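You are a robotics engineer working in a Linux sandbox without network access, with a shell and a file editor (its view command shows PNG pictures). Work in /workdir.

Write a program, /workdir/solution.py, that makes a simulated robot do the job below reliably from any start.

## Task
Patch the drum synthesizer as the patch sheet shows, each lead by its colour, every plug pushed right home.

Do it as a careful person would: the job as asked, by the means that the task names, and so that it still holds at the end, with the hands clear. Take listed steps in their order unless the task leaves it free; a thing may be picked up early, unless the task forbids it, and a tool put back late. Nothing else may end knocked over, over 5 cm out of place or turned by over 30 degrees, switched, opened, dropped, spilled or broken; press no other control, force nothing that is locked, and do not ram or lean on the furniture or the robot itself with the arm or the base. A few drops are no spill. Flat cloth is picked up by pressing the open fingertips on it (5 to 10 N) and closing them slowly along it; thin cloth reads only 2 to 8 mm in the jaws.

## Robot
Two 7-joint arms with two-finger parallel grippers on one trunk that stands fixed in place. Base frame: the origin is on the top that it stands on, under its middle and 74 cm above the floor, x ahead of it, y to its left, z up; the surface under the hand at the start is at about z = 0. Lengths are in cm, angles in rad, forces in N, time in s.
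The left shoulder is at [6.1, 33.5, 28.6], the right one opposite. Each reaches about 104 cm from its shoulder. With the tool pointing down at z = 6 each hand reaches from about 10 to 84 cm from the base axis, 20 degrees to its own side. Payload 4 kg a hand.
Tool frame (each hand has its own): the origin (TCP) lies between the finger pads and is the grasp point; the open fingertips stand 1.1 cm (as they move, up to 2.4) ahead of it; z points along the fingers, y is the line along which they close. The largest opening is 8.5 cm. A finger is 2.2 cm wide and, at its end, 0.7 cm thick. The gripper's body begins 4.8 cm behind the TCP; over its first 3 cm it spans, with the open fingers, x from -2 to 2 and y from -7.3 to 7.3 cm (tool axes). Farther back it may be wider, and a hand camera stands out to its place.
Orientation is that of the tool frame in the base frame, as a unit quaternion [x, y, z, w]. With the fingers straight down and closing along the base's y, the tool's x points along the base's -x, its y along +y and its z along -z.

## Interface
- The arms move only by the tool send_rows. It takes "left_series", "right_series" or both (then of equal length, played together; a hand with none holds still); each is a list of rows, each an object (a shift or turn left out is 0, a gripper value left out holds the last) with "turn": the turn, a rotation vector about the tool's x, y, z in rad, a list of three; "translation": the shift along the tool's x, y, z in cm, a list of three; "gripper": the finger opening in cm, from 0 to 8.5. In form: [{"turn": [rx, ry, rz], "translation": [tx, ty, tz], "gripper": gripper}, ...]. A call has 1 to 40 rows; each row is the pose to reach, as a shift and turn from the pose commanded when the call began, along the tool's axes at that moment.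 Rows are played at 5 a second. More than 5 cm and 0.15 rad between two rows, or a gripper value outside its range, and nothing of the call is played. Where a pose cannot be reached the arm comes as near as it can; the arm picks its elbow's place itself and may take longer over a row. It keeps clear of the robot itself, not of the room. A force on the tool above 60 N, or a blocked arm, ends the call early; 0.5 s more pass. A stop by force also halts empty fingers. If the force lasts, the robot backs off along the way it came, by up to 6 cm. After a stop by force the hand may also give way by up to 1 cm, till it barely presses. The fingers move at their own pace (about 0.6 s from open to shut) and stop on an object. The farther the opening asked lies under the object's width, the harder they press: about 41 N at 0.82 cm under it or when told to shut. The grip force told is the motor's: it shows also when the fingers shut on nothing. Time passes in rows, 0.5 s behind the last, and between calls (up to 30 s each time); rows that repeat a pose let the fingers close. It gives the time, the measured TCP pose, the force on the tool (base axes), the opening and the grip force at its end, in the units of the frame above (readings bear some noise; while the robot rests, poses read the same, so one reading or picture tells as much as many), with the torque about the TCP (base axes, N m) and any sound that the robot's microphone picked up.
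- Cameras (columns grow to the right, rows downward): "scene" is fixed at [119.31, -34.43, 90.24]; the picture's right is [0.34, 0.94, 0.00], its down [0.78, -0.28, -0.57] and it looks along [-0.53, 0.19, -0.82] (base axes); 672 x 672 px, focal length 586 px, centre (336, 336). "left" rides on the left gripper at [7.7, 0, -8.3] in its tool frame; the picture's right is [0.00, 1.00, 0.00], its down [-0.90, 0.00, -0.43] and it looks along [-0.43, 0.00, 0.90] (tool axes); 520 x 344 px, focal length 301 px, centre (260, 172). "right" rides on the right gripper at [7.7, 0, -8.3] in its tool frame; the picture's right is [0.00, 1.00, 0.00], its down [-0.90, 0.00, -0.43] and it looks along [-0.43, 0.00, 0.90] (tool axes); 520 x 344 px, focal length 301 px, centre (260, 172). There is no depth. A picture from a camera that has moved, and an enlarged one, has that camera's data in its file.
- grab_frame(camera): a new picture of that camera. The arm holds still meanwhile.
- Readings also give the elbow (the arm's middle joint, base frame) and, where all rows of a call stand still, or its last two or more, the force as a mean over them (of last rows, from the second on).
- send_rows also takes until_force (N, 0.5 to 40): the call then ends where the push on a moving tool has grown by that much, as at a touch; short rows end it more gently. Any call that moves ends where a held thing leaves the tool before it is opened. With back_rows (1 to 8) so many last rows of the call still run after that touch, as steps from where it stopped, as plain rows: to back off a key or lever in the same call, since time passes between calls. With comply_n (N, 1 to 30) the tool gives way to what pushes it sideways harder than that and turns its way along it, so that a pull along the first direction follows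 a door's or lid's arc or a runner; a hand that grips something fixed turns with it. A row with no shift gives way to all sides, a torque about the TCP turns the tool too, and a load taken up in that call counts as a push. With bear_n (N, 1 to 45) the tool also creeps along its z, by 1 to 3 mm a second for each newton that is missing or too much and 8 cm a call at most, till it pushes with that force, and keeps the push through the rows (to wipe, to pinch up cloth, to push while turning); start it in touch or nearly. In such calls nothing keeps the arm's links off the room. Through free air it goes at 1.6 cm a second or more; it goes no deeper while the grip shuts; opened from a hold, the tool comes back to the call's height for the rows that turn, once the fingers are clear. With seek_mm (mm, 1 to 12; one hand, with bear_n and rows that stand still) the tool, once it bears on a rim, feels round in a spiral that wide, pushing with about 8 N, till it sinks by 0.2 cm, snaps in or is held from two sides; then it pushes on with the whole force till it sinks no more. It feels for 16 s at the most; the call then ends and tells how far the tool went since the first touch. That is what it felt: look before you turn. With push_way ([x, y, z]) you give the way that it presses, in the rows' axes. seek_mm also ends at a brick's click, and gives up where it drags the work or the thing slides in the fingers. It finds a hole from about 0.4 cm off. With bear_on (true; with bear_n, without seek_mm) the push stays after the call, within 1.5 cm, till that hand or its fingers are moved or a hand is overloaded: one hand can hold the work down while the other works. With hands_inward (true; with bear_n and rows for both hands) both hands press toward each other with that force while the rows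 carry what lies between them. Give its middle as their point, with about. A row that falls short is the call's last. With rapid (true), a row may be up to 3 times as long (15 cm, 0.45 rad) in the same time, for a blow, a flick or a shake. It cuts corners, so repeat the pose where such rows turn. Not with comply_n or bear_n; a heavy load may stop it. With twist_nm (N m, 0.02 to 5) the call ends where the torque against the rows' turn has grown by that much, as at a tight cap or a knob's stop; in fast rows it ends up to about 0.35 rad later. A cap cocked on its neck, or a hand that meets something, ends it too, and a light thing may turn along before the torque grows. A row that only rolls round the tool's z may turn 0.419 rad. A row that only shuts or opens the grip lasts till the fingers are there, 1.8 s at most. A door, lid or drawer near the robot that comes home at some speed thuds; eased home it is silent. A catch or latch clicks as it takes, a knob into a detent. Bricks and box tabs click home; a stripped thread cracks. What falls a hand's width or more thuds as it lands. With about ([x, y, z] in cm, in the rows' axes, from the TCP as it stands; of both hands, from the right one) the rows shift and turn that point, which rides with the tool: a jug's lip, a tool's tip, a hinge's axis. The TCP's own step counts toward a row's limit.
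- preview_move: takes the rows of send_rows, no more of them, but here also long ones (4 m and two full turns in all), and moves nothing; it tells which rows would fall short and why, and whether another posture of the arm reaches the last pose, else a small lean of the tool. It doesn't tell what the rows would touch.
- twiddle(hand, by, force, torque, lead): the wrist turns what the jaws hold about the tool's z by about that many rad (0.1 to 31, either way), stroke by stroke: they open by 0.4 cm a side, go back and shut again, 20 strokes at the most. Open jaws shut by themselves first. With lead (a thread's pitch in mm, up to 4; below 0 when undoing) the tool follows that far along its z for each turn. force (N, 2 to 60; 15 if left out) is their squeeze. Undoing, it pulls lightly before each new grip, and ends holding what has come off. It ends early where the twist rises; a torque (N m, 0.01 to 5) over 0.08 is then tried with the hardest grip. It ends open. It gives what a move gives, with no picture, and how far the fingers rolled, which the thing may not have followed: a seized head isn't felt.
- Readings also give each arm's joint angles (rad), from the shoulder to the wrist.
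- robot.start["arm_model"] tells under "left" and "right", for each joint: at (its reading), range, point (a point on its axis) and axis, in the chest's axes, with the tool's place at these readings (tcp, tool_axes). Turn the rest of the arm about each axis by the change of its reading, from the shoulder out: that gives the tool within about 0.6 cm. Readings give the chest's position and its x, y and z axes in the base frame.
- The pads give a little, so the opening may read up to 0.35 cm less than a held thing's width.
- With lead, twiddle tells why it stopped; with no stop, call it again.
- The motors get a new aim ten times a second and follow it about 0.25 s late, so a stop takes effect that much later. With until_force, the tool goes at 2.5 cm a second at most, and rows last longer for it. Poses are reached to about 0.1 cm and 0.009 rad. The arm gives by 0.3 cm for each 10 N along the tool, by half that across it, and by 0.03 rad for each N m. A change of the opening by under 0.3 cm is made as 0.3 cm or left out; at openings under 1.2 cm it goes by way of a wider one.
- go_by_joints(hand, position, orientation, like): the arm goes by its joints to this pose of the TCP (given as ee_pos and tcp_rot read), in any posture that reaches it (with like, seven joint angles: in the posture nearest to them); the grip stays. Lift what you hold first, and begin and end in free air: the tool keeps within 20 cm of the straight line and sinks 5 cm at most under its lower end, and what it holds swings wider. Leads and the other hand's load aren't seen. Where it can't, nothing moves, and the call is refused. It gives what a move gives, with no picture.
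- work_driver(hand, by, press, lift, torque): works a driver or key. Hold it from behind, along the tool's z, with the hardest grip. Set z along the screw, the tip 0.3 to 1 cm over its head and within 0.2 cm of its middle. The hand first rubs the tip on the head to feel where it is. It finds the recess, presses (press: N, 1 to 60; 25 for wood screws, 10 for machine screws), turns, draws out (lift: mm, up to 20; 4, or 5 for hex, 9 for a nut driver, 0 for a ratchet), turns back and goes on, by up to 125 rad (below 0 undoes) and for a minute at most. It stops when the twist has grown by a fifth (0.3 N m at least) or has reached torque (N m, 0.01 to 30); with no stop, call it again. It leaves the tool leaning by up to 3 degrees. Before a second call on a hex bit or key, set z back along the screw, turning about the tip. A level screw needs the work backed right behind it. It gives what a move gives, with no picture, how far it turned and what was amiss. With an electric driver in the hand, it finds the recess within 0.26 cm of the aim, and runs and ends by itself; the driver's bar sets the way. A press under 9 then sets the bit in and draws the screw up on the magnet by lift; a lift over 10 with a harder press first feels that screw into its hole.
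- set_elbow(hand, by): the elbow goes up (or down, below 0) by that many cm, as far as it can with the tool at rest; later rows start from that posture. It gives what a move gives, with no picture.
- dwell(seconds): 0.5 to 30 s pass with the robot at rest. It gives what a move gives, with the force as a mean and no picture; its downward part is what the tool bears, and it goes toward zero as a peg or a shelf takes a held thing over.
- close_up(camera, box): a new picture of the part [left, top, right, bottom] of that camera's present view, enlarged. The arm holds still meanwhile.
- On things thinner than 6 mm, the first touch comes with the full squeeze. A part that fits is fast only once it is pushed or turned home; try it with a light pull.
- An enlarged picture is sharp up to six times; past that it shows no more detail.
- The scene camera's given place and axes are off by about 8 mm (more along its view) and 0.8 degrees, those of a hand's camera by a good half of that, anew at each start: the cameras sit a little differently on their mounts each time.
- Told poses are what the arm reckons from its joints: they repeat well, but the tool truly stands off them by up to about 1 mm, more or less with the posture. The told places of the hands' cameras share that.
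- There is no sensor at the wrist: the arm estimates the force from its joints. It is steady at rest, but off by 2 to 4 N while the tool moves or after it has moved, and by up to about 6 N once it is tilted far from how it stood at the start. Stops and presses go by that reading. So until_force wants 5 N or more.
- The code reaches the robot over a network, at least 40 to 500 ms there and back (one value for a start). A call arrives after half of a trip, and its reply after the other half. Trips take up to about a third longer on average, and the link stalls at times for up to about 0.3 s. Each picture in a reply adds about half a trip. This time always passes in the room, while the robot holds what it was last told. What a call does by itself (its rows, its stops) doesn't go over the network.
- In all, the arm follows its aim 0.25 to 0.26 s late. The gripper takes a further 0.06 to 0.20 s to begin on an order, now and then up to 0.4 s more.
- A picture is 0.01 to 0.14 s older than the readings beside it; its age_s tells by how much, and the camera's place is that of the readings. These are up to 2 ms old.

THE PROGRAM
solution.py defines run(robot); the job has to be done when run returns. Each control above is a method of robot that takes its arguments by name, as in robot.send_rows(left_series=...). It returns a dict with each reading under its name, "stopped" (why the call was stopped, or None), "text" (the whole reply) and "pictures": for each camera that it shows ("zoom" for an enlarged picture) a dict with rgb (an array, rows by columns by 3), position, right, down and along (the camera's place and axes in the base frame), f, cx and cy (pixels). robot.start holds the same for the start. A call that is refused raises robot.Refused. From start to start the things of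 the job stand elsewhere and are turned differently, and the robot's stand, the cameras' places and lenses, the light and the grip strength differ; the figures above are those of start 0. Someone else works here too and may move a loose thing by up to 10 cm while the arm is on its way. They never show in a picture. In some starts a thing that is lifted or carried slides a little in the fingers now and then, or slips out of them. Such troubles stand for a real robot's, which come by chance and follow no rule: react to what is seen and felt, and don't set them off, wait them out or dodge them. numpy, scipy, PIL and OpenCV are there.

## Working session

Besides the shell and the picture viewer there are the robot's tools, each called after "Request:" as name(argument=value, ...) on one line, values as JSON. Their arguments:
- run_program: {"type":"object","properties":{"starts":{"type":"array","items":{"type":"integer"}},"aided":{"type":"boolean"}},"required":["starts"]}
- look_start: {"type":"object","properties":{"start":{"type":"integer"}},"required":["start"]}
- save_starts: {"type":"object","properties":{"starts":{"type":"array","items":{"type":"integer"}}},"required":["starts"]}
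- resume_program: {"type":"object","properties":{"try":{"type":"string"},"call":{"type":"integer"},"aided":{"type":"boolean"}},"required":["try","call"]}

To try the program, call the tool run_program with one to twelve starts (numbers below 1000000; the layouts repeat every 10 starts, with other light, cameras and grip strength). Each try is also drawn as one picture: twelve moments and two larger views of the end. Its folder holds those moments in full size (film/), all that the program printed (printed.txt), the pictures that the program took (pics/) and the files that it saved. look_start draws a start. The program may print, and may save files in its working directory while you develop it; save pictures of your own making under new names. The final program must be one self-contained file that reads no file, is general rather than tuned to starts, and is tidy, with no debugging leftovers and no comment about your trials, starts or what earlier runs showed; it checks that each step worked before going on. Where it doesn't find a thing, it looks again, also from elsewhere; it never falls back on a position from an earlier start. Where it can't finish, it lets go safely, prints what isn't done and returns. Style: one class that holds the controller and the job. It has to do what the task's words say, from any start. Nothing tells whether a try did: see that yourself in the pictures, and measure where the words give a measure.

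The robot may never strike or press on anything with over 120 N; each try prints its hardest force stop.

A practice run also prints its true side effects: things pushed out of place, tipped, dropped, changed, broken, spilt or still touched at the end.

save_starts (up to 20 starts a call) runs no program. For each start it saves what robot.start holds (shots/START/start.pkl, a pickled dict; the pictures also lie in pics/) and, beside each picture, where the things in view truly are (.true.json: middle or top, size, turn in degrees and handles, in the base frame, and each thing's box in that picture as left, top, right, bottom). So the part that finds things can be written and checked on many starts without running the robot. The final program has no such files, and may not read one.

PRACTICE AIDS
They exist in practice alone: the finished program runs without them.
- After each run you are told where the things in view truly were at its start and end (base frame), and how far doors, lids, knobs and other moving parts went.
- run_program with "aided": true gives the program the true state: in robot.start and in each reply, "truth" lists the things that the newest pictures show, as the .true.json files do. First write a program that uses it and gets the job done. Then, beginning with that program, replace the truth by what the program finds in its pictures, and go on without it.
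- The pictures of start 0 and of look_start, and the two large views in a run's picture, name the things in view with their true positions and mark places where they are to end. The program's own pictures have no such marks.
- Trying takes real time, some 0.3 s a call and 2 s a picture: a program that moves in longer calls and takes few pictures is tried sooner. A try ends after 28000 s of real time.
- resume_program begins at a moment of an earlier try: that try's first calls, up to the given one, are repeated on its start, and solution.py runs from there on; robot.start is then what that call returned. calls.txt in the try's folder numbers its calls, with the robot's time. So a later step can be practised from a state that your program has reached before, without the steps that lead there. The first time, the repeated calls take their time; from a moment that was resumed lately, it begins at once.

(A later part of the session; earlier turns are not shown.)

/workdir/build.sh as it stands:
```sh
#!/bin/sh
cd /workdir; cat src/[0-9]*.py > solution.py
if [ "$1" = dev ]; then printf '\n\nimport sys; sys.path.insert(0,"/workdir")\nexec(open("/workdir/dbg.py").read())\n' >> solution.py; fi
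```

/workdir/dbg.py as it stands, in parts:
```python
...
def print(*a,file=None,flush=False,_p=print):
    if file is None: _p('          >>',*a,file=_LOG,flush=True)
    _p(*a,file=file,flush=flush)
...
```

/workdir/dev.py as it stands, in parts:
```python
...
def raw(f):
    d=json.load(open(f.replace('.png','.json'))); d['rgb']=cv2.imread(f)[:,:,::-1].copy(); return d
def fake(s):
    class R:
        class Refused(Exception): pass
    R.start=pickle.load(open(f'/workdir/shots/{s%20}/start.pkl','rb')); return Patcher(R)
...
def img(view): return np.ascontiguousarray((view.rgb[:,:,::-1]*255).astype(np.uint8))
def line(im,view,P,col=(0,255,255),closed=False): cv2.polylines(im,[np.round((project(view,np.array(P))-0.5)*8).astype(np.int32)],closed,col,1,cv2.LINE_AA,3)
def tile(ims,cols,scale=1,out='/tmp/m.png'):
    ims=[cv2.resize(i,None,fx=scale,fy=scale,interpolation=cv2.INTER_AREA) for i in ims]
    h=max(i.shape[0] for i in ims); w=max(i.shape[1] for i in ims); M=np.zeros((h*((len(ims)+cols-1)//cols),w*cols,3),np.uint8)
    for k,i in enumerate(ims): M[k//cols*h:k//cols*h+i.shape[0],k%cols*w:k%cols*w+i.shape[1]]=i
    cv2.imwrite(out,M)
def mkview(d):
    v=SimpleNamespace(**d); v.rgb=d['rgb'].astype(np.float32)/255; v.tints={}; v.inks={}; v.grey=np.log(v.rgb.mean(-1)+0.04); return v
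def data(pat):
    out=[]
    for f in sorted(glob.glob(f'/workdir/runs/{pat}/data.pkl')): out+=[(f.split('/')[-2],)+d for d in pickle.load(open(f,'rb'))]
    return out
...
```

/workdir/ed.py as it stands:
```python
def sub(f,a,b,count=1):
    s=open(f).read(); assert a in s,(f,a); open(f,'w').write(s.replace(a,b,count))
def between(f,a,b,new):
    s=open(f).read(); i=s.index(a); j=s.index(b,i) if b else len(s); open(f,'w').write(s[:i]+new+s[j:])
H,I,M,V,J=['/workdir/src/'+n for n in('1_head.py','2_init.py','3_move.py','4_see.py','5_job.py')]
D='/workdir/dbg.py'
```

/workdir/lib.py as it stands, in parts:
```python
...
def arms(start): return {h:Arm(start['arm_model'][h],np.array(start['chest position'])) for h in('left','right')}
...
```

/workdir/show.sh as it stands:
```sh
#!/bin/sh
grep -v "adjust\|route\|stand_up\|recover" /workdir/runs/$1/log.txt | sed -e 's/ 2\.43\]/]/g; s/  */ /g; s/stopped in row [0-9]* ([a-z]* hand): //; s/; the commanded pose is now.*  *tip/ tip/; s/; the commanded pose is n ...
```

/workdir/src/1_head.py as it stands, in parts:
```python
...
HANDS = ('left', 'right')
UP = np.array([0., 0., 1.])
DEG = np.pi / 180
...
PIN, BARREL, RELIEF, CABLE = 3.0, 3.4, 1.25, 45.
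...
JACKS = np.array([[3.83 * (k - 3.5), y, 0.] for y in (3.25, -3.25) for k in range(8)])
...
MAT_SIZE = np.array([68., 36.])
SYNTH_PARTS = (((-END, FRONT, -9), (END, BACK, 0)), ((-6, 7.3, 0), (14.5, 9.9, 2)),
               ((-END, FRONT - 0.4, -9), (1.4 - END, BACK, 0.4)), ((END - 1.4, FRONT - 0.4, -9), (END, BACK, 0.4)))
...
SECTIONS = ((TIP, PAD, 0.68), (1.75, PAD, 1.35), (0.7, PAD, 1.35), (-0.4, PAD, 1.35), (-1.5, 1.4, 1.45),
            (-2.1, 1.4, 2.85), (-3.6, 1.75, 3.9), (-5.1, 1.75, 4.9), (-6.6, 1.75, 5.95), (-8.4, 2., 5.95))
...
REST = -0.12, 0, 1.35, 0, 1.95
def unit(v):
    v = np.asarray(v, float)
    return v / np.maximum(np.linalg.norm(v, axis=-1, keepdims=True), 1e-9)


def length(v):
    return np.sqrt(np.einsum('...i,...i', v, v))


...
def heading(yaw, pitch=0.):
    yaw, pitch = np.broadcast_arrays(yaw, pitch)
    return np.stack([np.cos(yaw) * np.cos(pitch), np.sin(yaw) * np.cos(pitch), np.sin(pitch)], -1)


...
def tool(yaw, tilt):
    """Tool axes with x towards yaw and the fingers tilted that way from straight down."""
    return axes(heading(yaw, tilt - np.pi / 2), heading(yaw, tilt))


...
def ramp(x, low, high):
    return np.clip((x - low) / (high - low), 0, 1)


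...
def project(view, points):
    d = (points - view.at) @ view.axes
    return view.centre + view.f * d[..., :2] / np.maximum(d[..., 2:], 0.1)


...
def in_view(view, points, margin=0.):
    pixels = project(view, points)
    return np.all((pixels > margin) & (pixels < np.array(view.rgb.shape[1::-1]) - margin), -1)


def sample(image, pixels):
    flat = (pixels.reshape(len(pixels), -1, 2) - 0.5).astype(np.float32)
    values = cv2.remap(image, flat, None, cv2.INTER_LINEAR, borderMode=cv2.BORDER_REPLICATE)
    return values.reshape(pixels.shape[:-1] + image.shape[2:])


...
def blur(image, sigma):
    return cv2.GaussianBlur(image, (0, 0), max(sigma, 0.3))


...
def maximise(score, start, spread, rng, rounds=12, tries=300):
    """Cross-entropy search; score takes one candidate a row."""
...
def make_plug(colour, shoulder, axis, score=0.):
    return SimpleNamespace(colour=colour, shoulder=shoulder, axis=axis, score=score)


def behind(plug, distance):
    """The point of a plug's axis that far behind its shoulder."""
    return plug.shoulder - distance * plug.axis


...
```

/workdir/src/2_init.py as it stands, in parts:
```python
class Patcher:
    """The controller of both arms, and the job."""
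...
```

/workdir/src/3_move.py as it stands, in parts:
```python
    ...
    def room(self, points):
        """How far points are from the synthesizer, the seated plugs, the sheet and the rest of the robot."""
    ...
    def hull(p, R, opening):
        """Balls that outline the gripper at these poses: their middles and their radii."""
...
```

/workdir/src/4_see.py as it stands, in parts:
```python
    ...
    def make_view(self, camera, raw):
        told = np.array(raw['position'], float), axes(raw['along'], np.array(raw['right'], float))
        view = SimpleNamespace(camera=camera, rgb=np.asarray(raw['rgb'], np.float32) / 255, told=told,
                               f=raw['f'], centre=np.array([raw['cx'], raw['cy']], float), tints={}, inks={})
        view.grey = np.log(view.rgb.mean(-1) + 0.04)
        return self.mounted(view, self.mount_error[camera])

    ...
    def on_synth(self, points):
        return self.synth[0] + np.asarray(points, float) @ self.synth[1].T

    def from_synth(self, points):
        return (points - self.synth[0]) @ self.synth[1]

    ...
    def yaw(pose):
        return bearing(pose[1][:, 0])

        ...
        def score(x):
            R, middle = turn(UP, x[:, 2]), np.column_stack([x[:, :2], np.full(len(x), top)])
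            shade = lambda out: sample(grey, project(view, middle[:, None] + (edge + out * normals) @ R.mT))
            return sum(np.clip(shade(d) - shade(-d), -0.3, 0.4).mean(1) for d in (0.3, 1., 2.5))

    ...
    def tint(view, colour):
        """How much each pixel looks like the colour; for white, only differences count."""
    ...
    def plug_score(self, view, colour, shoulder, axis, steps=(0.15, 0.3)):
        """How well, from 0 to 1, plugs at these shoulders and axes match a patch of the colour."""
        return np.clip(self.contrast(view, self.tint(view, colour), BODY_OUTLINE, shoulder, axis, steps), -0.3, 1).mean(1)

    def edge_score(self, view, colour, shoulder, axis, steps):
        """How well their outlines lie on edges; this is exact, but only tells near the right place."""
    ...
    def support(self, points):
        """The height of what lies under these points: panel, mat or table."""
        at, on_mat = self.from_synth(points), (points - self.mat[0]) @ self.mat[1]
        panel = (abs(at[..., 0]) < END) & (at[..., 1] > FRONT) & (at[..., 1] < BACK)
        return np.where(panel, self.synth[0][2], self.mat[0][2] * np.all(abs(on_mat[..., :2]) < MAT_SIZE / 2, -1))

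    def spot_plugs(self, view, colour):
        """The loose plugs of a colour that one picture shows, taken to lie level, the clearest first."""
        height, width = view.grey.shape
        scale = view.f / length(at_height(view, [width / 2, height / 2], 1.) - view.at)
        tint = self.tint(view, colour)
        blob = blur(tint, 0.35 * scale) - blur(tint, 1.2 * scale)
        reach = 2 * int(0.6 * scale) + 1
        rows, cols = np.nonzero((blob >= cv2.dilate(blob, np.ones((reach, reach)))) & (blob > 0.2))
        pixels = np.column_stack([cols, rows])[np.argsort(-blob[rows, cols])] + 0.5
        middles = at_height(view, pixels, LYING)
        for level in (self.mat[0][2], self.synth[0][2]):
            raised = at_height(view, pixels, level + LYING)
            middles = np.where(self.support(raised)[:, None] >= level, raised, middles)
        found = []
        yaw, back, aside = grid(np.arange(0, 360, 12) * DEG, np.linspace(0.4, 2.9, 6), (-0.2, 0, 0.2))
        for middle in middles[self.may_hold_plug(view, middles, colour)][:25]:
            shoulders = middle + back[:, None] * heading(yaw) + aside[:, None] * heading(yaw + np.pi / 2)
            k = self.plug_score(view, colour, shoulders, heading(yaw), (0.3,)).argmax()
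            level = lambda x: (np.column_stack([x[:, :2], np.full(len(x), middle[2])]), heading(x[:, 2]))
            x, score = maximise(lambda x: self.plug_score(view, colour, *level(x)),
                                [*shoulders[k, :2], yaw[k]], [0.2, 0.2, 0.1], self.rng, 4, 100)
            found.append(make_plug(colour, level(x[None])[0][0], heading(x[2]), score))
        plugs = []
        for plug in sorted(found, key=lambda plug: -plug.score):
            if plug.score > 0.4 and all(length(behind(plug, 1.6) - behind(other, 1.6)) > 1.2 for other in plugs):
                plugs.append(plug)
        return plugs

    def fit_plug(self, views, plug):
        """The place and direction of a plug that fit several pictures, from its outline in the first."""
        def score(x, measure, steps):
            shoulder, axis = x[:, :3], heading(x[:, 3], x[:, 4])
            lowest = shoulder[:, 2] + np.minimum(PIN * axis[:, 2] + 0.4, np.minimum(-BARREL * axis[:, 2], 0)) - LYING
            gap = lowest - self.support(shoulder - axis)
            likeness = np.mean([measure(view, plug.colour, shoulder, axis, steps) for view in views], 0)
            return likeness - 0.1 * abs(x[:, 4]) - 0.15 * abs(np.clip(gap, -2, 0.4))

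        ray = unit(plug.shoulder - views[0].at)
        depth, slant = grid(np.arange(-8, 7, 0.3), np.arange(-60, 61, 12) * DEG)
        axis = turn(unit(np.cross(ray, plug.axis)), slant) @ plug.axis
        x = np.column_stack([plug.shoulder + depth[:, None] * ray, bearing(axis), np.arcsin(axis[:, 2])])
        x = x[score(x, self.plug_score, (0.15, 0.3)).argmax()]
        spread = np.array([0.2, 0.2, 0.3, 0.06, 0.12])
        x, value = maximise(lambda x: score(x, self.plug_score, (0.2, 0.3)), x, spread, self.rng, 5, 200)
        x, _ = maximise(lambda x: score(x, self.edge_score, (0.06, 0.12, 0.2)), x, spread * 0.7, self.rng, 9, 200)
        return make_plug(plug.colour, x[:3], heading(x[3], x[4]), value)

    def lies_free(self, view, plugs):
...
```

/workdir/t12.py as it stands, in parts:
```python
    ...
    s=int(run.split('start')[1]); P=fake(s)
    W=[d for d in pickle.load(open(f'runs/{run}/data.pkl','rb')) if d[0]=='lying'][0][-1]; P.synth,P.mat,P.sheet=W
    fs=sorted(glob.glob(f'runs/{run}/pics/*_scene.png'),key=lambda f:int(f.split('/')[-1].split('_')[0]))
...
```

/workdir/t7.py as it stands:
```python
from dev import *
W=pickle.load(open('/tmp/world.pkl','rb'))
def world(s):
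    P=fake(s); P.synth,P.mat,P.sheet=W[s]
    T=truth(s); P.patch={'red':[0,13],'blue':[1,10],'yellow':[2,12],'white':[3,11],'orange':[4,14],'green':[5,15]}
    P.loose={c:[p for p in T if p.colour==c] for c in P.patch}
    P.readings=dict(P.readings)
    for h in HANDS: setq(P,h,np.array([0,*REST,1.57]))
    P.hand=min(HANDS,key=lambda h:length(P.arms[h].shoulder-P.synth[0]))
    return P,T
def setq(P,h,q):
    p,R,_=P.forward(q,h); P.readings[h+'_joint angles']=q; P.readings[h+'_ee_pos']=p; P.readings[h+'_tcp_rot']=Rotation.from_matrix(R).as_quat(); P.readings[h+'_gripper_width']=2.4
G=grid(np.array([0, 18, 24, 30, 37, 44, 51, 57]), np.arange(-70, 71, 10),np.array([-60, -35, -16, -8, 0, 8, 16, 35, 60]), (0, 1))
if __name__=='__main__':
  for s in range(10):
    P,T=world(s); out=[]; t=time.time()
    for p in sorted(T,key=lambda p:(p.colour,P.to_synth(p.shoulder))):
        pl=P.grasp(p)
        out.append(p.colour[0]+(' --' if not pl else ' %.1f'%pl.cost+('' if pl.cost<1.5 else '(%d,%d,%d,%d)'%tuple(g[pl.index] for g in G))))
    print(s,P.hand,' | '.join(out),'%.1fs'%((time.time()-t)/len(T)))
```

```bash
cd /workdir && cat > t15.py <<'E'
from dev import *
from t7 import setq
run='019_start20'; P=fake(20); D=pickle.load(open(f'runs/{run}/data.pkl','rb')); P.synth,P.mat,P.sheet=D[0][-1]
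P.patch={'white':[3,11]}; P.seated={11}; P.readings=dict(P.readings)
for h in HANDS: setq(P,h,np.array([0,*REST,1.57]))
import re
l=[l for l in open(f'runs/{run}/log.txt') if 'adjust' in l][-1]; e=np.array(eval(re.search(r"'scene': array\((.*?)\)",l)[1])); e[3:]*=DEG; P.mount_error['scene']=e
v=P.make_view('scene',raw(f'runs/{run}/pics/106_scene.png'))
for p in P.spot_plugs(v,'white'): print(P.from_synth(p.shoulder).round(0),'%.2f'%p.score)
print(P.from_synth(np.array([86.4,-32.2,.7])))
for d in data('01[6-9]*'):
    if d[1]=='lying' and d[3] is not None and (d[3].colour=='white' or d[3].score<0.85):
        _,_,g,p,t,V,W=d; V=[mkview(x) for x in V]
        es=np.mean([P.edge_score(x,p.colour,p.shoulder[None],p.axis[None],(0.06,0.12,0.2))[0] for x in V])
        print(d[0],p.colour,'%.2f edge %.2f'%(p.score,es),'' if t is None else 'err %.1f'%length(behind(p,.8)-behind(t,.8)))
t=P.tint(v,'white'); tile([img(v)[330:620,100:400],np.uint8(np.clip((t[330:620,100:400,None]+4)*60,0,255)).repeat(3,2)],2,1.7)
E
python3 t15.py
```

```text
[-16.  10.   1.] 0.85
[-7.  2.  1.] 0.78
[ 26. -10.  -5.] 0.74
[-20.   6.  -6.] 0.74
[-5.  1.  1.] 0.69
[-18.  10.  -5.] 0.69
[-17.  12.  -5.] 0.69
[-8.  3.  1.] 0.68
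[-27.  -4.  -6.] 0.68
[-15.   1.   1.] 0.67
[ 22. -15.  -5.] 0.65
[-23.  -1.  -6.] 0.62
[-46.  33.  -6.] 0.62
[13.  4.  1.] 0.61
[13.  9.  1.] 0.60
[ 36. -15.  -5.] 0.58
[ 32. -15.  -5.] 0.55
[ 42. -15.  -5.] 0.51
[-28.  13.  -6.] 0.46
[ 46. -15.  -5.] 0.45
[-43.  48.  -6.] 0.44
[-32.32  -7.56  -6.01]
016_start0 yellow 0.57 edge 0.44 err 15.4
016_start0 white 1.00 edge 0.52 err 0.1
016_start1 white 1.00 edge 0.52 err 0.1
016_start4 white 1.00 edge 0.49 err 0.1
016_start4 orange 0.81 edge 0.53 err 0.1
016_start4 orange 0.51 edge 0.56 err 0.2
016_start4 white 1.00 edge 0.45 err 0.1
016_start5 yellow 0.52 edge 0.39 err 15.3
016_start5 orange 0.85 edge 0.54 err 0.1
016_start5 white 0.99 edge 0.46 err 0.1
018_start1 white 1.00 edge 0.55 err 0.1
019_start20 white 1.00 edge 0.51 err 0.1
019_start20 white 0.69 edge 0.34 err 47.2
019_start20 white 0.72 edge 0.31 err 27.0
019_start20 white 0.63 edge 0.32 err 26.8
019_start21 white 1.00 edge 0.53 err 0.1
019_start21 white 0.71 edge 0.32 err 24.5
019_start21 white 1.00 edge 0.59 err 0.1
019_start21 white 0.96 edge 0.59 err 0.2
019_start21 red 0.78 edge 0.47 err 0.1
019_start21 red 0.76 edge 0.48 err 0.0
019_start24 white 0.96 edge 0.54 err 0.1
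019_start24 white 1.00 edge 0.51 err 0.1
019_start24 blue 0.64 edge 0.41 err 0.3
019_start24 white 0.98 edge 0.52 err 0.1
019_start29 blue 0.59 edge 0.41 err 5.3
019_start29 white 1.00 edge 0.53 err 0.1
```

View /tmp/m.png

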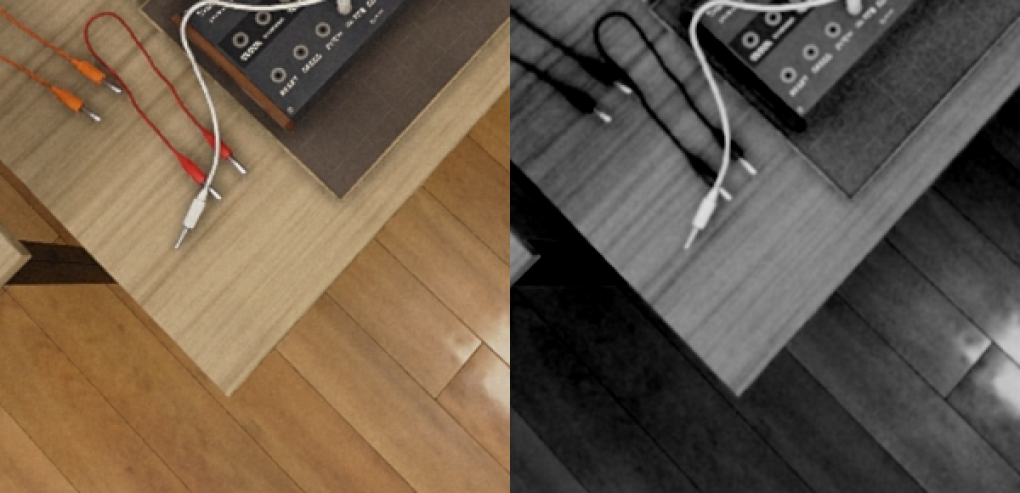

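```bash
cd /workdir && python3 - <<'E'
from ed import *
sub(V,'''        blob = blur(tint, 0.35 * scale) - blur(tint, 1.2 * scale)
''','''        core = blur(tint, 0.35 * scale)
        blob = core - blur(tint, 1.2 * scale)
''')
sub(V,'''np.argsort(-blob[rows, cols])] + 0.5''','''np.argsort(-core[rows, cols])] + 0.5''')
sub(V,'''        plugs = []
        for plug in sorted(found''','''        cores = [sample(core, project(view, behind(plug, np.array([[[0.8], [2.6]]])))).mean() for plug in found]
        for plug, value in zip(found, cores):
            plug.score -= 0.3 * (max(cores) - value)
        plugs = []
        for plug in sorted(found''')
E
./build.sh; cat > t15.py <<'E'
from dev import *
from t7 import setq,world
import re
def rep(P,v,T,name):
    L=P.spot_plugs(v,'white'); ok=[any(length(behind(p,1.6)-behind(t,1.6))<3 for t in T) for p in L]
    print(name,'true',['%.2f'%p.score for p,o in zip(L,ok) if o],'false',['%.2f'%p.score for p,o in zip(L,ok) if not o][:3])
run='019_start20'; P=fake(20); D=pickle.load(open(f'runs/{run}/data.pkl','rb')); P.synth,P.mat,P.sheet=D[0][-1]
P.patch={'white':[3,11]}; P.seated={11}; P.readings=dict(P.readings)
for h in HANDS: setq(P,h,np.array([0,*REST,1.57]))
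l=[l for l in open(f'runs/{run}/log.txt') if 'adjust' in l][-1]; e=np.array(eval(re.search(r"'scene': array\((.*?)\)",l)[1])); e[3:]*=DEG; P.mount_error['scene']=e
T=[make_plug('white',np.array([86.4,-32.2,.7]),np.zeros(3))]
for f in ('106_scene','107_zoom','109_zoom','111_zoom','145_zoom','147_zoom'): rep(P,P.make_view('scene',raw(f'runs/{run}/pics/{f}.png')),T,f)
for s in range(10):
    P,T=world(s); T=[t for t in T if t.colour=='white']
    f=sorted(glob.glob(f'runs/014_start{s}/pics/*_scene.png'))[-1]; rep(P,P.make_view('scene',raw(f)),T,s)
out=[]
for d in data('01[6-9]*'):
    if d[1]=='lying' and d[2].colour=='white' and d[5]:
        _,_,g,p,t,V,W=d; P.synth,P.mat,P.sheet=W; v=mkview(V[0]); L=P.spot_plugs(v,'white')
        out.append(('T' if p and p.score>0.9 else 'f')+'/'.join('%.0f'%(100*x.score) for x in L[:3]))
print(*out)
E
python3 t15.py
```

```text
106_scene true ['0.91', '0.69'] false ['0.54', '0.52', '0.51']
107_zoom true [] false ['0.72', '0.69', '0.67']
109_zoom true [] false ['0.64', '0.62', '0.57']
111_zoom true ['0.74', '0.57'] false ['0.62', '0.59', '0.58']
145_zoom true [] false ['0.73', '0.71', '0.69']
147_zoom true [] false ['0.63', '0.60', '0.59']
0 true ['1.00', '0.99', '0.44', '0.40'] false ['0.55', '0.46', '0.41']
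1 true ['0.91', '0.86'] false ['0.61', '0.60', '0.52']
2 true ['0.96', '0.95'] false []
3 true ['1.00', '0.97'] false []
4 true ['0.97', '0.97'] false []
5 true ['0.90', '0.90'] false []
6 true ['0.84', '0.79'] false ['0.52']
7 true ['1.00'] false ['0.99', '0.42']
8 true ['0.99', '0.94'] false []
9 true ['0.91', '0.90'] false ['0.48', '0.46']
T100/100/52 T100/98 T100/99/67 T100/98/49 T100/70/62 T100/99 T100/100/52 f52/47/43 f70/58/53 f44/42/41 f75/72 f69/54/51 f63/61/56 f44/42 f73/71/53 f63/52/50 f70/64/63 f82/73/55 f48 T100/99 f66/60/59 T100/98/58 T100 T97/95 T100/100/42 T100 T100/99
```

```bash
cd /workdir && python3 - <<'E'
from ed import *
sub(V,'''        x, _ = maximise(lambda x: score(x, self.edge_score, (0.06, 0.12, 0.2)), x, spread * 0.7, self.rng, 9, 200)
        return make_plug(plug.colour, x[:3], heading(x[3], x[4]), value)
''','''        x, edges = maximise(lambda x: score(x, self.edge_score, (0.06, 0.12, 0.2)), x, spread * 0.7, self.rng, 9, 200)
        return make_plug(plug.colour, x[:3], heading(x[3], x[4]), value / 2 + edges)

    def follow(self, views, plug, count):
        """Points of a plug's cable, 1 cm apart from the plug on, as far as several pictures show it."""
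        ridges = []
        for view in views:
            tint, scale = self.tint(view, plug.colour), view.f / length(plug.shoulder - view.at)
            ridges.append(np.tanh((blur(tint, 0.12 * scale) - blur(tint, 0.8 * scale)) / 0.4))
        paths, ways = behind(plug, BARREL + RELIEF)[None, None], -plug.axis[None]
        scores, best = np.zeros(1), (0., paths[0])
        for _ in range(count):
            parent = np.arange(4000) % len(paths)
            bend = self.rng.normal(0, 0.22, (len(parent), 3))
            ways = unit(ways[parent] + bend)
            points = paths[parent, -1] + ways
            seen = np.mean([sample(ridge, project(view, points[:, None]))[:, 0] * in_view(view, points)
                            for view, ridge in zip(views, ridges)], 0)
            buried = np.maximum(self.support(points) + 0.1 - points[:, 2], 0) * self.inland(points)
            scores = scores[parent] + seen - 0.45 - 0.4 * length(bend) ** 2 - buried
            order = np.argsort(-scores)
            keep = order[np.sort(np.unique(np.round(points[order] / 0.2), axis=0, return_index=True)[1])[:200]]
            paths, ways, scores = np.hstack([paths[parent[keep]], points[keep, None]]), ways[keep], scores[keep]
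            best = max(best, (scores[0], paths[0]), key=lambda pair: pair[0])
        return best[1]
''')
sub(V,'''    def spot_plugs(self''','''    def inland(self, points, margin=0.):
        """Whether points lie behind the mat's front edge; the table ends soon before it."""
        return (points - self.mat[0]) @ self.mat[1][:, 1] > margin - MAT_SIZE[1] / 2

    def spot_plugs(self''')
E
./build.sh; cat > t16.py <<'E'
from dev import *
P=fake(0); ims=[]; out=[]
L=[d for d in data('019*') if d[1]=='lying' and d[3] is not None and d[3].score>0.75]
for k,d in enumerate(L):
    _,_,g,p,t,V,W=d; P.synth,P.mat,P.sheet=W; V=[mkview(x) for x in V]; t0=time.time(); c=P.follow(V,p,10)
    h=c[:,2]-P.support(c); out.append('%s%d:%.1f'%(p.colour[0],len(c),h[min(4,len(h)-1)]))
    if k%5==0:
        im=img(V[0]); line(im,V[0],c,(255,0,255)); ims.append(im)
print(*out,time.time()-t0); tile(ims[:12],4,0.55)
E
python3 t16.py
```

```text
y11:0.7 w11:1.4 g10:0.8 g4:0.4 o4:0.1 o2:2.7 y11:0.1 y8:0.6 y6:0.4 y11:1.5 b11:0.2 b6:0.7 b1:1.0 r11:0.5 r11:0.9 y11:0.8 y9:1.4 w11:0.6 o6:0.5 o5:1.6 w11:0.2 w11:3.9 r11:0.7 g6:0.5 b11:0.8 b11:2.6 g10:1.3 g11:0.6 r11:0.8 r11:0.6 r11:0.6 r11:0.6 r11:0.7 r8:2.0 r11:0.6 g11:0.7 g4:1.7 o11:0.4 w11:1.3 w11:3.0 b4:0.1 b11:2.1 w10:2.6 y11:0.2 y7:0.6 o11:0.6 o11:0.6 o3:0.4 o11:2.0 r11:0.6 r10:1.0 g5:1.1 g4:1.7 r11:0.3 b11:0.9 y8:0.4 y11:0.9 y9:1.5 w11:0.6 0.06889557838439941
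```

View /tmp/m.png

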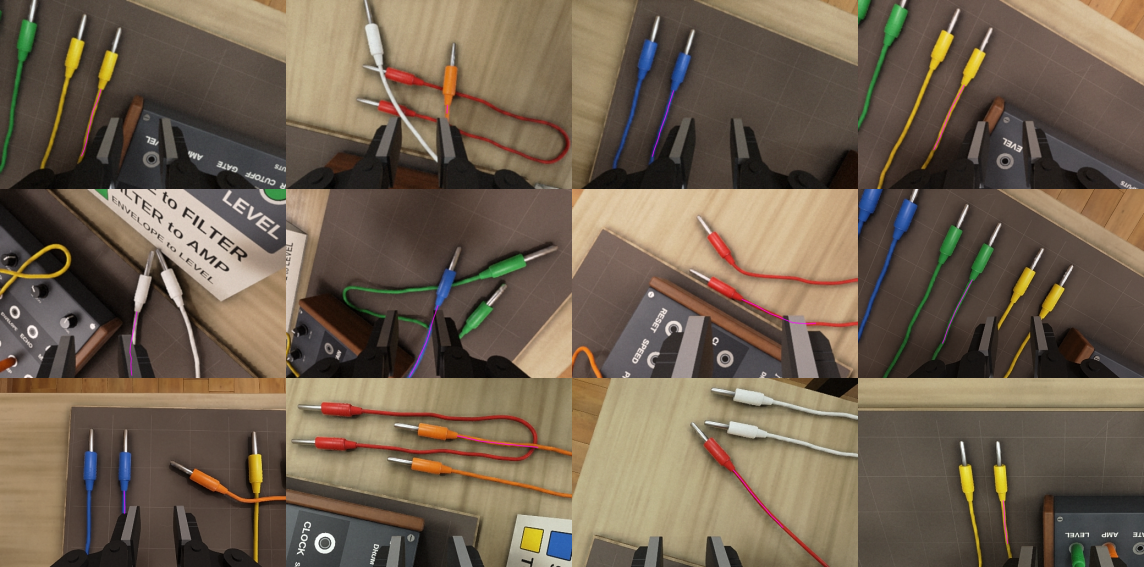

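```bash
cd /workdir && cat > t17.py <<'E'
from dev import *
P=fake(0); ims=[]
H=np.arange(-0.4,3.1,0.1)
for d in data('019*'):
    if d[1]!='final': continue
    run,_,seated,patch,_,V,W=d; P.synth,P.mat,P.sheet=W; V=[mkview(x) for x in V]; im=img(V[0]); out=[]
    for c,js in patch.items():
        for j in js:
            sh=P.on_synth(JACKS[j])+H[:,None]*UP; ax=np.tile(-UP,(len(H),1))
            ps=np.array([P.plug_score(v,c,sh,ax) for v in V]); es=np.array([P.edge_score(v,c,sh,ax,(0.06,0.12,0.2)) for v in V])
            tot=(ps/2+es).mean(0); k=tot.argmax(); k0=(ps/2+es)[0].argmax()
            out.append('%s%d%s %.2f h%.1f (scene %.2f h%.1f)'%(c[0],j,'*' if j in seated else '',tot[k],H[k],(ps/2+es)[0,k0],H[k0]))
        for j in js:
            if j in seated:
                cab=P.follow(V,make_plug(c,P.on_synth(JACKS[j]),-UP),45); line(im,V[0],cab,(255,0,255)); out[-1]+=' len%d top%.0f'%(len(cab),cab[:,2].max()-6.7); break
    print(run,len(V),' | '.join(out)); ims.append(im)
tile(ims,2,0.8)
E
python3 t17.py
```

```text
019_start20 4 r0 0.24 h0.9 (scene 0.32 h0.7) | r13 0.30 h1.5 (scene 0.26 h0.9) | o4* 0.40 h2.9 (scene 0.38 h2.9) | o14* 0.88 h0.1 (scene 0.90 h0.1) len1 top5 | y2* 0.95 h0.6 (scene 1.03 h0.1) | y12* 0.90 h0.7 (scene 0.99 h0.5) len46 top8 | g5* 0.66 h0.6 (scene 0.90 h0.2) | g15* 0.36 h0.2 (scene 0.93 h0.2) len5 top8 | b1 0.31 h2.1 (scene 0.33 h2.1) | b10* 0.70 h0.6 (scene 0.76 h1.1) len18 top6 | w3 0.53 h0.8 (scene 0.53 h2.5) | w11* 0.68 h0.7 (scene 0.90 h0.5) len46 top7
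019_start21 4 r0 0.19 h0.1 (scene 0.29 h0.9) | r13 0.30 h0.5 (scene 0.36 h0.2) | o4* 0.78 h0.3 (scene 0.98 h-0.1) | o14* 0.78 h0.4 (scene 1.02 h0.4) len44 top6 | y2* 0.88 h0.7 (scene 1.05 h0.5) | y12* 0.65 h0.9 (scene 1.04 h0.4) len46 top21 | g5* 0.87 h1.3 (scene 0.84 h0.7) | g15* 0.68 h0.2 (scene 0.98 h0.7) len46 top9 | b1* 0.78 h0.6 (scene 0.99 h0.5) | b10* 0.85 h0.5 (scene 0.97 h0.6) len30 top10 | w3* 0.63 h0.7 (scene 0.78 h0.2) | w11* 0.66 h0.7 (scene 0.92 h0.6) len46 top9
019_start24 4 r0* 0.60 h0.3 (scene 1.03 h0.3) | r13* 0.91 h0.5 (scene 0.99 h0.5) len45 top7 | o4 0.35 h0.1 (scene 0.35 h2.2) | o14 0.37 h0.3 (scene 0.32 h1.1) | y2 0.31 h0.8 (scene 0.27 h0.9) | y12 0.30 h0.4 (scene 0.25 h0.9) | g5* 0.87 h0.4 (scene 0.93 h0.5) | g15* 0.43 h-0.1 (scene 0.93 h0.5) len32 top7 | b1 0.81 h1.2 (scene 0.85 h0.9) | b10* 0.92 h0.2 (scene 0.97 h0.2) len5 top7 | w3 0.55 h-0.4 (scene 0.47 h1.8) | w11 0.67 h0.8 (scene 0.93 h0.5)
019_start29 4 r0 0.71 h0.5 (scene 1.10 h0.4) | r13 0.28 h0.7 (scene 0.22 h-0.3) | o4* 0.72 h-0.0 (scene 0.91 h-0.0) | o14* 0.98 h-0.0 (scene 1.08 h-0.1) len39 top7 | y2* 0.78 h0.2 (scene 0.87 h-0.1) | y12* 0.93 h0.1 (scene 1.11 h-0.0) len25 top17 | g5* 0.80 h-0.0 (scene 0.95 h-0.1) | g15* 0.67 h0.1 (scene 0.94 h-0.1) len18 top19 | b1 0.29 h1.4 (scene 0.29 h1.4) | b10* 0.84 h0.1 (scene 1.03 h-0.1) len5 top8 | w3 0.59 h2.2 (scene 0.50 h2.2) | w11* 0.59 h0.2 (scene 0.92 h-0.1) len38 top9
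```

View /tmp/m.png

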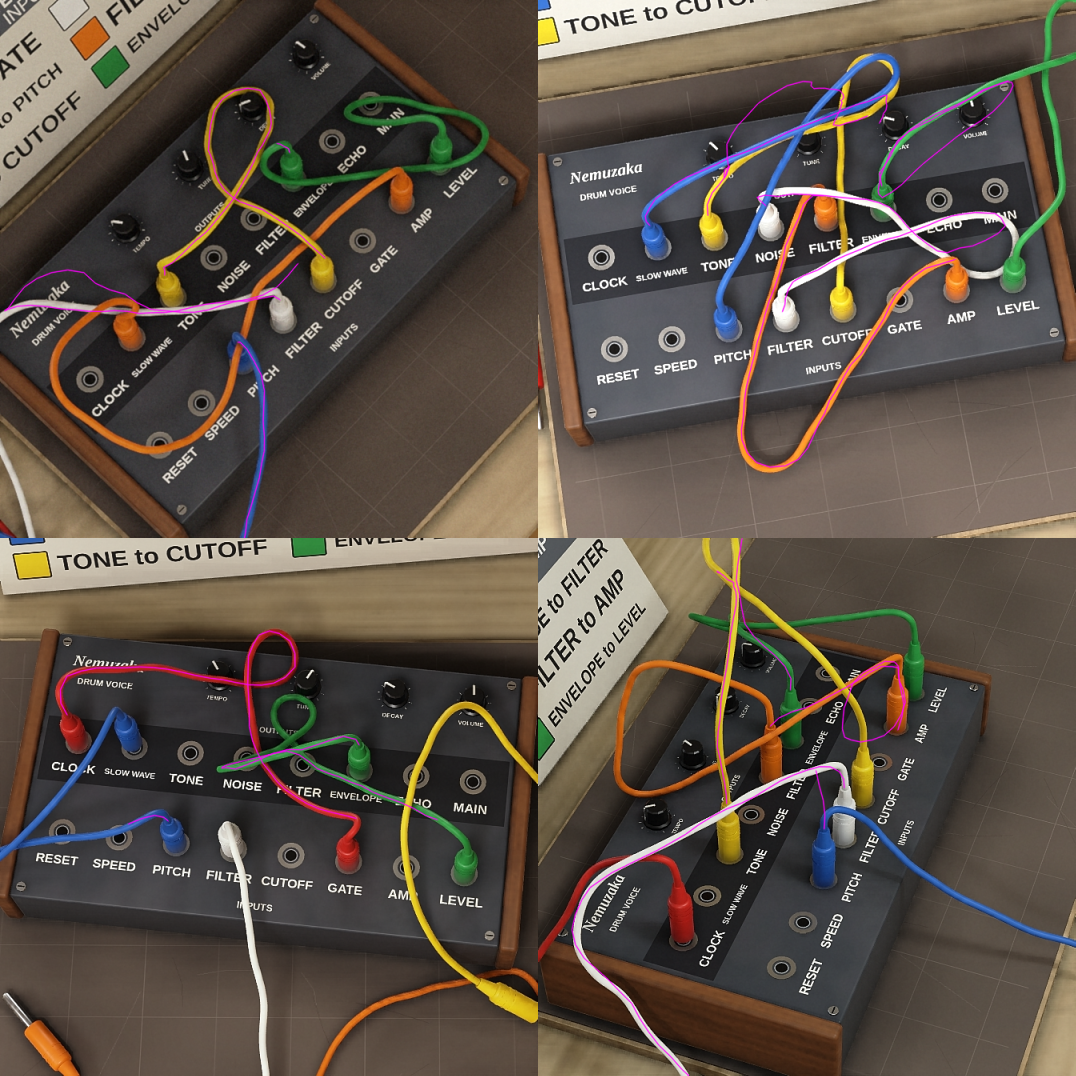

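```bash
cd /workdir && cat > t18.py <<'E'
from dev import *
import inspect,textwrap
P=fake(0)
src=textwrap.dedent(inspect.getsource(Patcher.follow))
Dd=[d for d in data('019*') if d[1]=='final']; VV=[[mkview(x) for x in d[5]] for d in Dd]
for name,subs in (('base',[]),
  ('a',[('self.rng.normal(0, 0.22, (len(parent), 3))','self.rng.normal(0, 0.25, (len(parent), 3)) * self.rng.choice([0.6, 2.2], (len(parent), 1))'),('0.45 - 0.4 * length(bend) ** 2','0.25 - 0.3 * length(bend)')]),
  ('b',[('self.rng.normal(0, 0.22, (len(parent), 3))','self.rng.normal(0, 0.25, (len(parent), 3)) * self.rng.choice([0.6, 2.2], (len(parent), 1))'),('0.45 - 0.4 * length(bend) ** 2','0.25 - 0.3 * length(bend)'),('0.12 * scale','0.2 * scale'),('0.8 * scale','1.2 * scale'),('/ 0.4)','/ 0.25)')]),
  ('c',[('self.rng.normal(0, 0.22, (len(parent), 3))','self.rng.normal(0, 0.25, (len(parent), 3)) * self.rng.choice([0.6, 2.2], (len(parent), 1))'),('0.45 - 0.4 * length(bend) ** 2','0.25 - 0.3 * length(bend)'),('0.12 * scale','0.2 * scale'),('np.tanh((blur(tint, 0.2 * scale) - blur(tint, 0.8 * scale)) / 0.4)','ramp(blur(tint, 0.2 * scale) - blur(tint, 1.2 * scale), 0, 0.4)')]),
  ):
    s=src
    for a,b in subs: assert a in s,a; s=s.replace(a,b)
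    ns=dict(vars(S)); exec(s,ns); out=[]
    for d,V in zip(Dd,VV):
        run,_,seated,patch,_,_,W=d; P.synth,P.mat,P.sheet=W
        for c,js in patch.items():
            if all(j in seated for j in js) and not(run.endswith('20') and c=='orange'):
                for j,o in (js,js[::-1]):
                    cab=ns['follow'](P,V,make_plug(c,P.on_synth(JACKS[j]),-UP),47); dd=length(cab[20:]-P.on_synth(JACKS[o])-4.65*UP)
                    out.append(c[0]+('%d'%(20+dd.argmin()) if len(dd) and dd.min()<1.2 else '-%d'%len(cab)))
    print(name,*out)
E
python3 t18.py
```

```text
base y45 y45 g-36 g-1 o-46 o-46 y-48 y-22 g-28 g-5 b-30 b-29 w-45 w-31 r-1 r-3 g-33 g-48 o34 o45 y-35 y-48 g-16 g-21
a y42 y-48 g-48 g-48 o-48 o-48 y-48 y-48 g-48 g-48 b-48 b-48 w-48 w-48 r-48 r-48 g-48 g-48 o22 o44 y-48 y-48 g-48 g-48
b y42 y-48 g-48 g23 o-48 o-48 y-48 y-48 g-48 g-48 b-48 b-48 w45 w-48 r-48 r-48 g-48 g43 o43 o45 y-48 y-48 g-48 g-47
c y45 y46 g-48 g45 o-48 o-48 y-48 y-48 g-48 g-48 b-48 b-48 w-48 w-48 r-48 r-48 g-48 g33 o22 o38 y-48 y39 g-48 g-48
```

```bash
cd /workdir && cat > t19.py <<'E'
from dev import *
from t7 import setq
ims=[]
for d in data('019_start20')[:1]+[d for d in data('019_start21') if d[1]=='lying' and d[2].colour=='yellow'][:1]:
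    _,_,g,p,t,V,W=d; P=fake(20); P.synth,P.mat,P.sheet=W; P.readings=dict(P.readings); P.hand='right'
    for h in HANDS: setq(P,h,np.array([0,*REST,1.57]))
    for x in V:
        v=mkview(x); im=img(v); (a,b)=SYNTH_PARTS[3]
        line(im,v,P.on_synth([[a[0],a[1],b[2]],[b[0],a[1],b[2]],[b[0],b[1],b[2]],[a[0],b[1],b[2]]]),closed=True); ims.append(im)
P.synth,P.mat,P.sheet=data('019_start20')[0][-1]
R=tool(P.yaw(P.synth)+300*DEG,31*DEG)
for z in(-2.1,-2.95):
    pts,r=P.hull(P.on_synth([21.2,-9.3,z]),R,3.93); g=P.room(pts)-r; k=g.argmin(); print(g[k],k//6,P.from_synth(pts[k]))
tile(ims,2,1)
E
python3 t19.py
```

```text
1.0307205922703173 4 [17.26 -9.3  -1.54]
0.9731823200645549 10 [16.96 -1.96  3.97]
```

View /tmp/m.png

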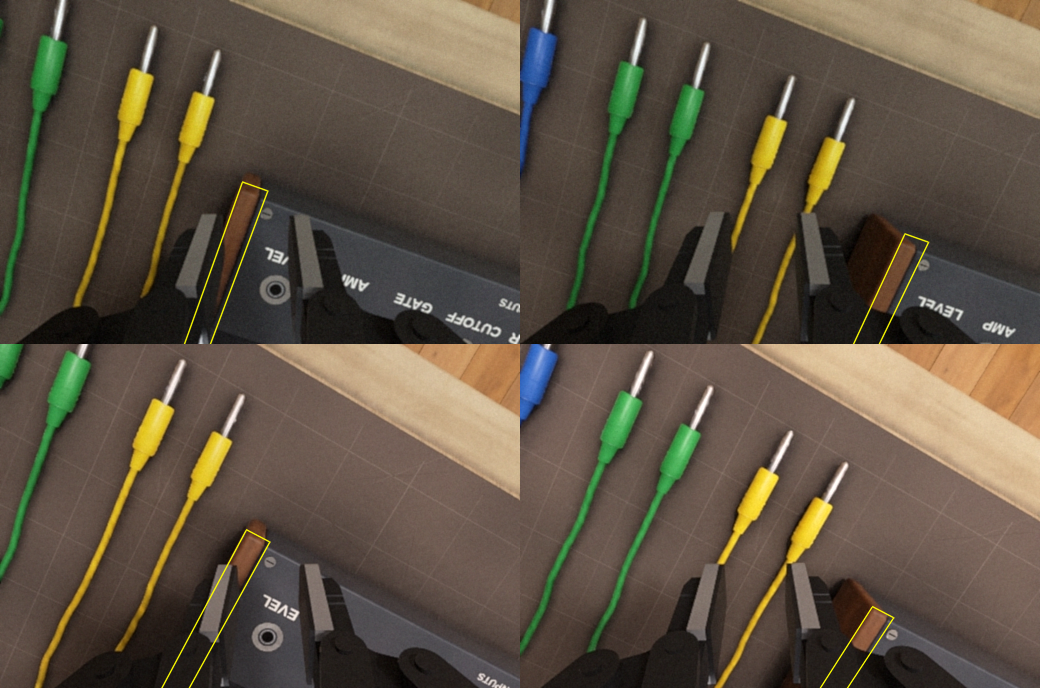

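```bash
cd /workdir && cat >> t19.py <<'E'
zs,wide,thick=np.array(SECTIONS[::-1]).T
for zz in(-1.5,-2.1,-2.95):
    x,y,z=(P.on_synth([17.2,-8.27,0.4])-P.on_synth([21.2,-9.3,zz]))@R
    print(zz,np.array([x,y,z]),abs(x)-np.interp(z,zs,wide),abs(y)-np.interp(z,zs,thick)-np.interp(z,(-8.4,-2),(0.1,0.5))*3.93)
E
python3 t19.py | tail -3
```

```text
-1.5 [-1.5   2.95 -3.12] -0.13719849407656448 -2.303940143026451
-2.1 [-1.19  2.95 -3.63] -0.5586620684385042 -2.536544993711452
-2.95 [-0.75  2.95 -4.36] -0.9964444321120502 -2.84331267027627
```

```bash
cd /workdir && grep -h "grasp left" runs/019_start2[19]/log.txt | awk '$6>2.5' | cut -c12-120; ./show.sh 019_start21 | sed -n '/===== white 2/,/lay_down/p' | head -9 | cut -c1-110; python3 - <<'E'
from dev import *
P=fake(0); print(P.arms['left'].range, P.arms['left'].links)
E
```

```text
grasp left cost 6.0 tilt 22 skew -70 roll 0 open 8.0 q [ 0.2  1.2 -0.   0.4  0.2  1.2 -0.6]
grasp left cost 5.2 tilt 21 skew -60 roll 0 open 7.6 q [ 0.2  1.3  0.   0.3  0.2  1.3 -0.6]
grasp left cost 6.1 tilt 50 skew -70 roll 0 open 8.0 q [ 0.4  1.3 -0.   0.4  0.7  0.7 -1. ]
grasp left cost 8.1 tilt 25 skew 170 roll 0 open 2.8 q [ 0.2  1.1 -0.3  0.8  0.4  0.9 -0.2]
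grasp left cost 6.4 tilt 23 skew -70 roll 0 open 8.0 q [ 0.2  1.   0.   0.8  0.1  0.9 -0.2]
grasp left cost 6.8 tilt 22 skew -70 roll 0 open 8.0 q [ 0.2  1.  -0.   0.5  0.1  1.2 -0.2]
grasp left cost 5.8 tilt 23 skew -50 roll -0 open 5.8 q [ 0.1  1.   0.   0.5  0.2  1.3 -0.5]
grasp left cost 3.9 tilt 24 skew -40 roll 0 open 4.7 q [ 0.1  1.1  0.   0.5  0.2  1.2 -0.6]
grasp left cost 3.6 tilt 27 skew -50 roll -0 open 5.8 q [ 0.1  0.9  0.   0.8  0.2  1.  -0.4]
grasp left cost 5.4 tilt 35 skew -60 roll 0 open 7.6 q [ 0.4  1.3  0.   0.4  0.5  1.1 -1.1]
grasp left cost 3.3 tilt 36 skew -24 roll 8 open 3.9 q [ 0.4  1.3  0.3  0.3  0.3  1.1 -1.3]
grasp left cost 2.7 tilt 16 skew -40 roll 0 open 4.7 q [ 0.2  1.2  0.   0.5  0.1  1.2 -0.5]
grasp left cost 7.5 tilt 22 skew -70 roll 0 open 8.0 q [ 0.1  1.2 -0.   0.4  0.2  1.2 -0.7]
grasp left cost 4.6 tilt 59 skew -50 roll 0 open 5.8 q [ 0.3  1.3  0.3  0.6  0.9  0.6 -1.4]
219 ===== white 2 free [-35.7 15.7 -6.1]@263,0 s1.00 [-39.9 16.5 -6.1]@263,0 s1.00
240 examine [-35.6 15.8 -6.1]@260,-1 s1.00 off 0.2 ERR 0.06
240 grasp left cost 6.1 tilt 50 skew -70 roll 0 open 8.0
252 held b33 s4.05 B[-0.19] y-0.15 sc0.34 w0.76 | true b46 s4.00 B[-0.56] TIPERR [-0.81 0.11 1.03]
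258 held b39 s2.08 B[-0.13] y-0.02 sc0.41 w1.32 | true b39 s2.17 B[-0.25] TIPERR [0.05 0.05 -0.07]
263 held b39 s2.66 B[-0.11] y-0.11 sc0.44 w1.32 | true b39 s2.79 B[-0.19] TIPERR [0. 0.05 -0.1]
white lead: the arm fell short
270 lay_down
282 ===== white 2 [-45.7 19.3 -6.1]@153,0 s1.00 [-5. 9.9 0.7]@187,0 s0.72
[[-3.05 -2.2  -3.05  0.03 -3.05 -2.04 -3.05]
 [ 3.05  2.2   3.05  2.53  3.05  2.04  3.05]] [42.09 31.43 30.95]
```

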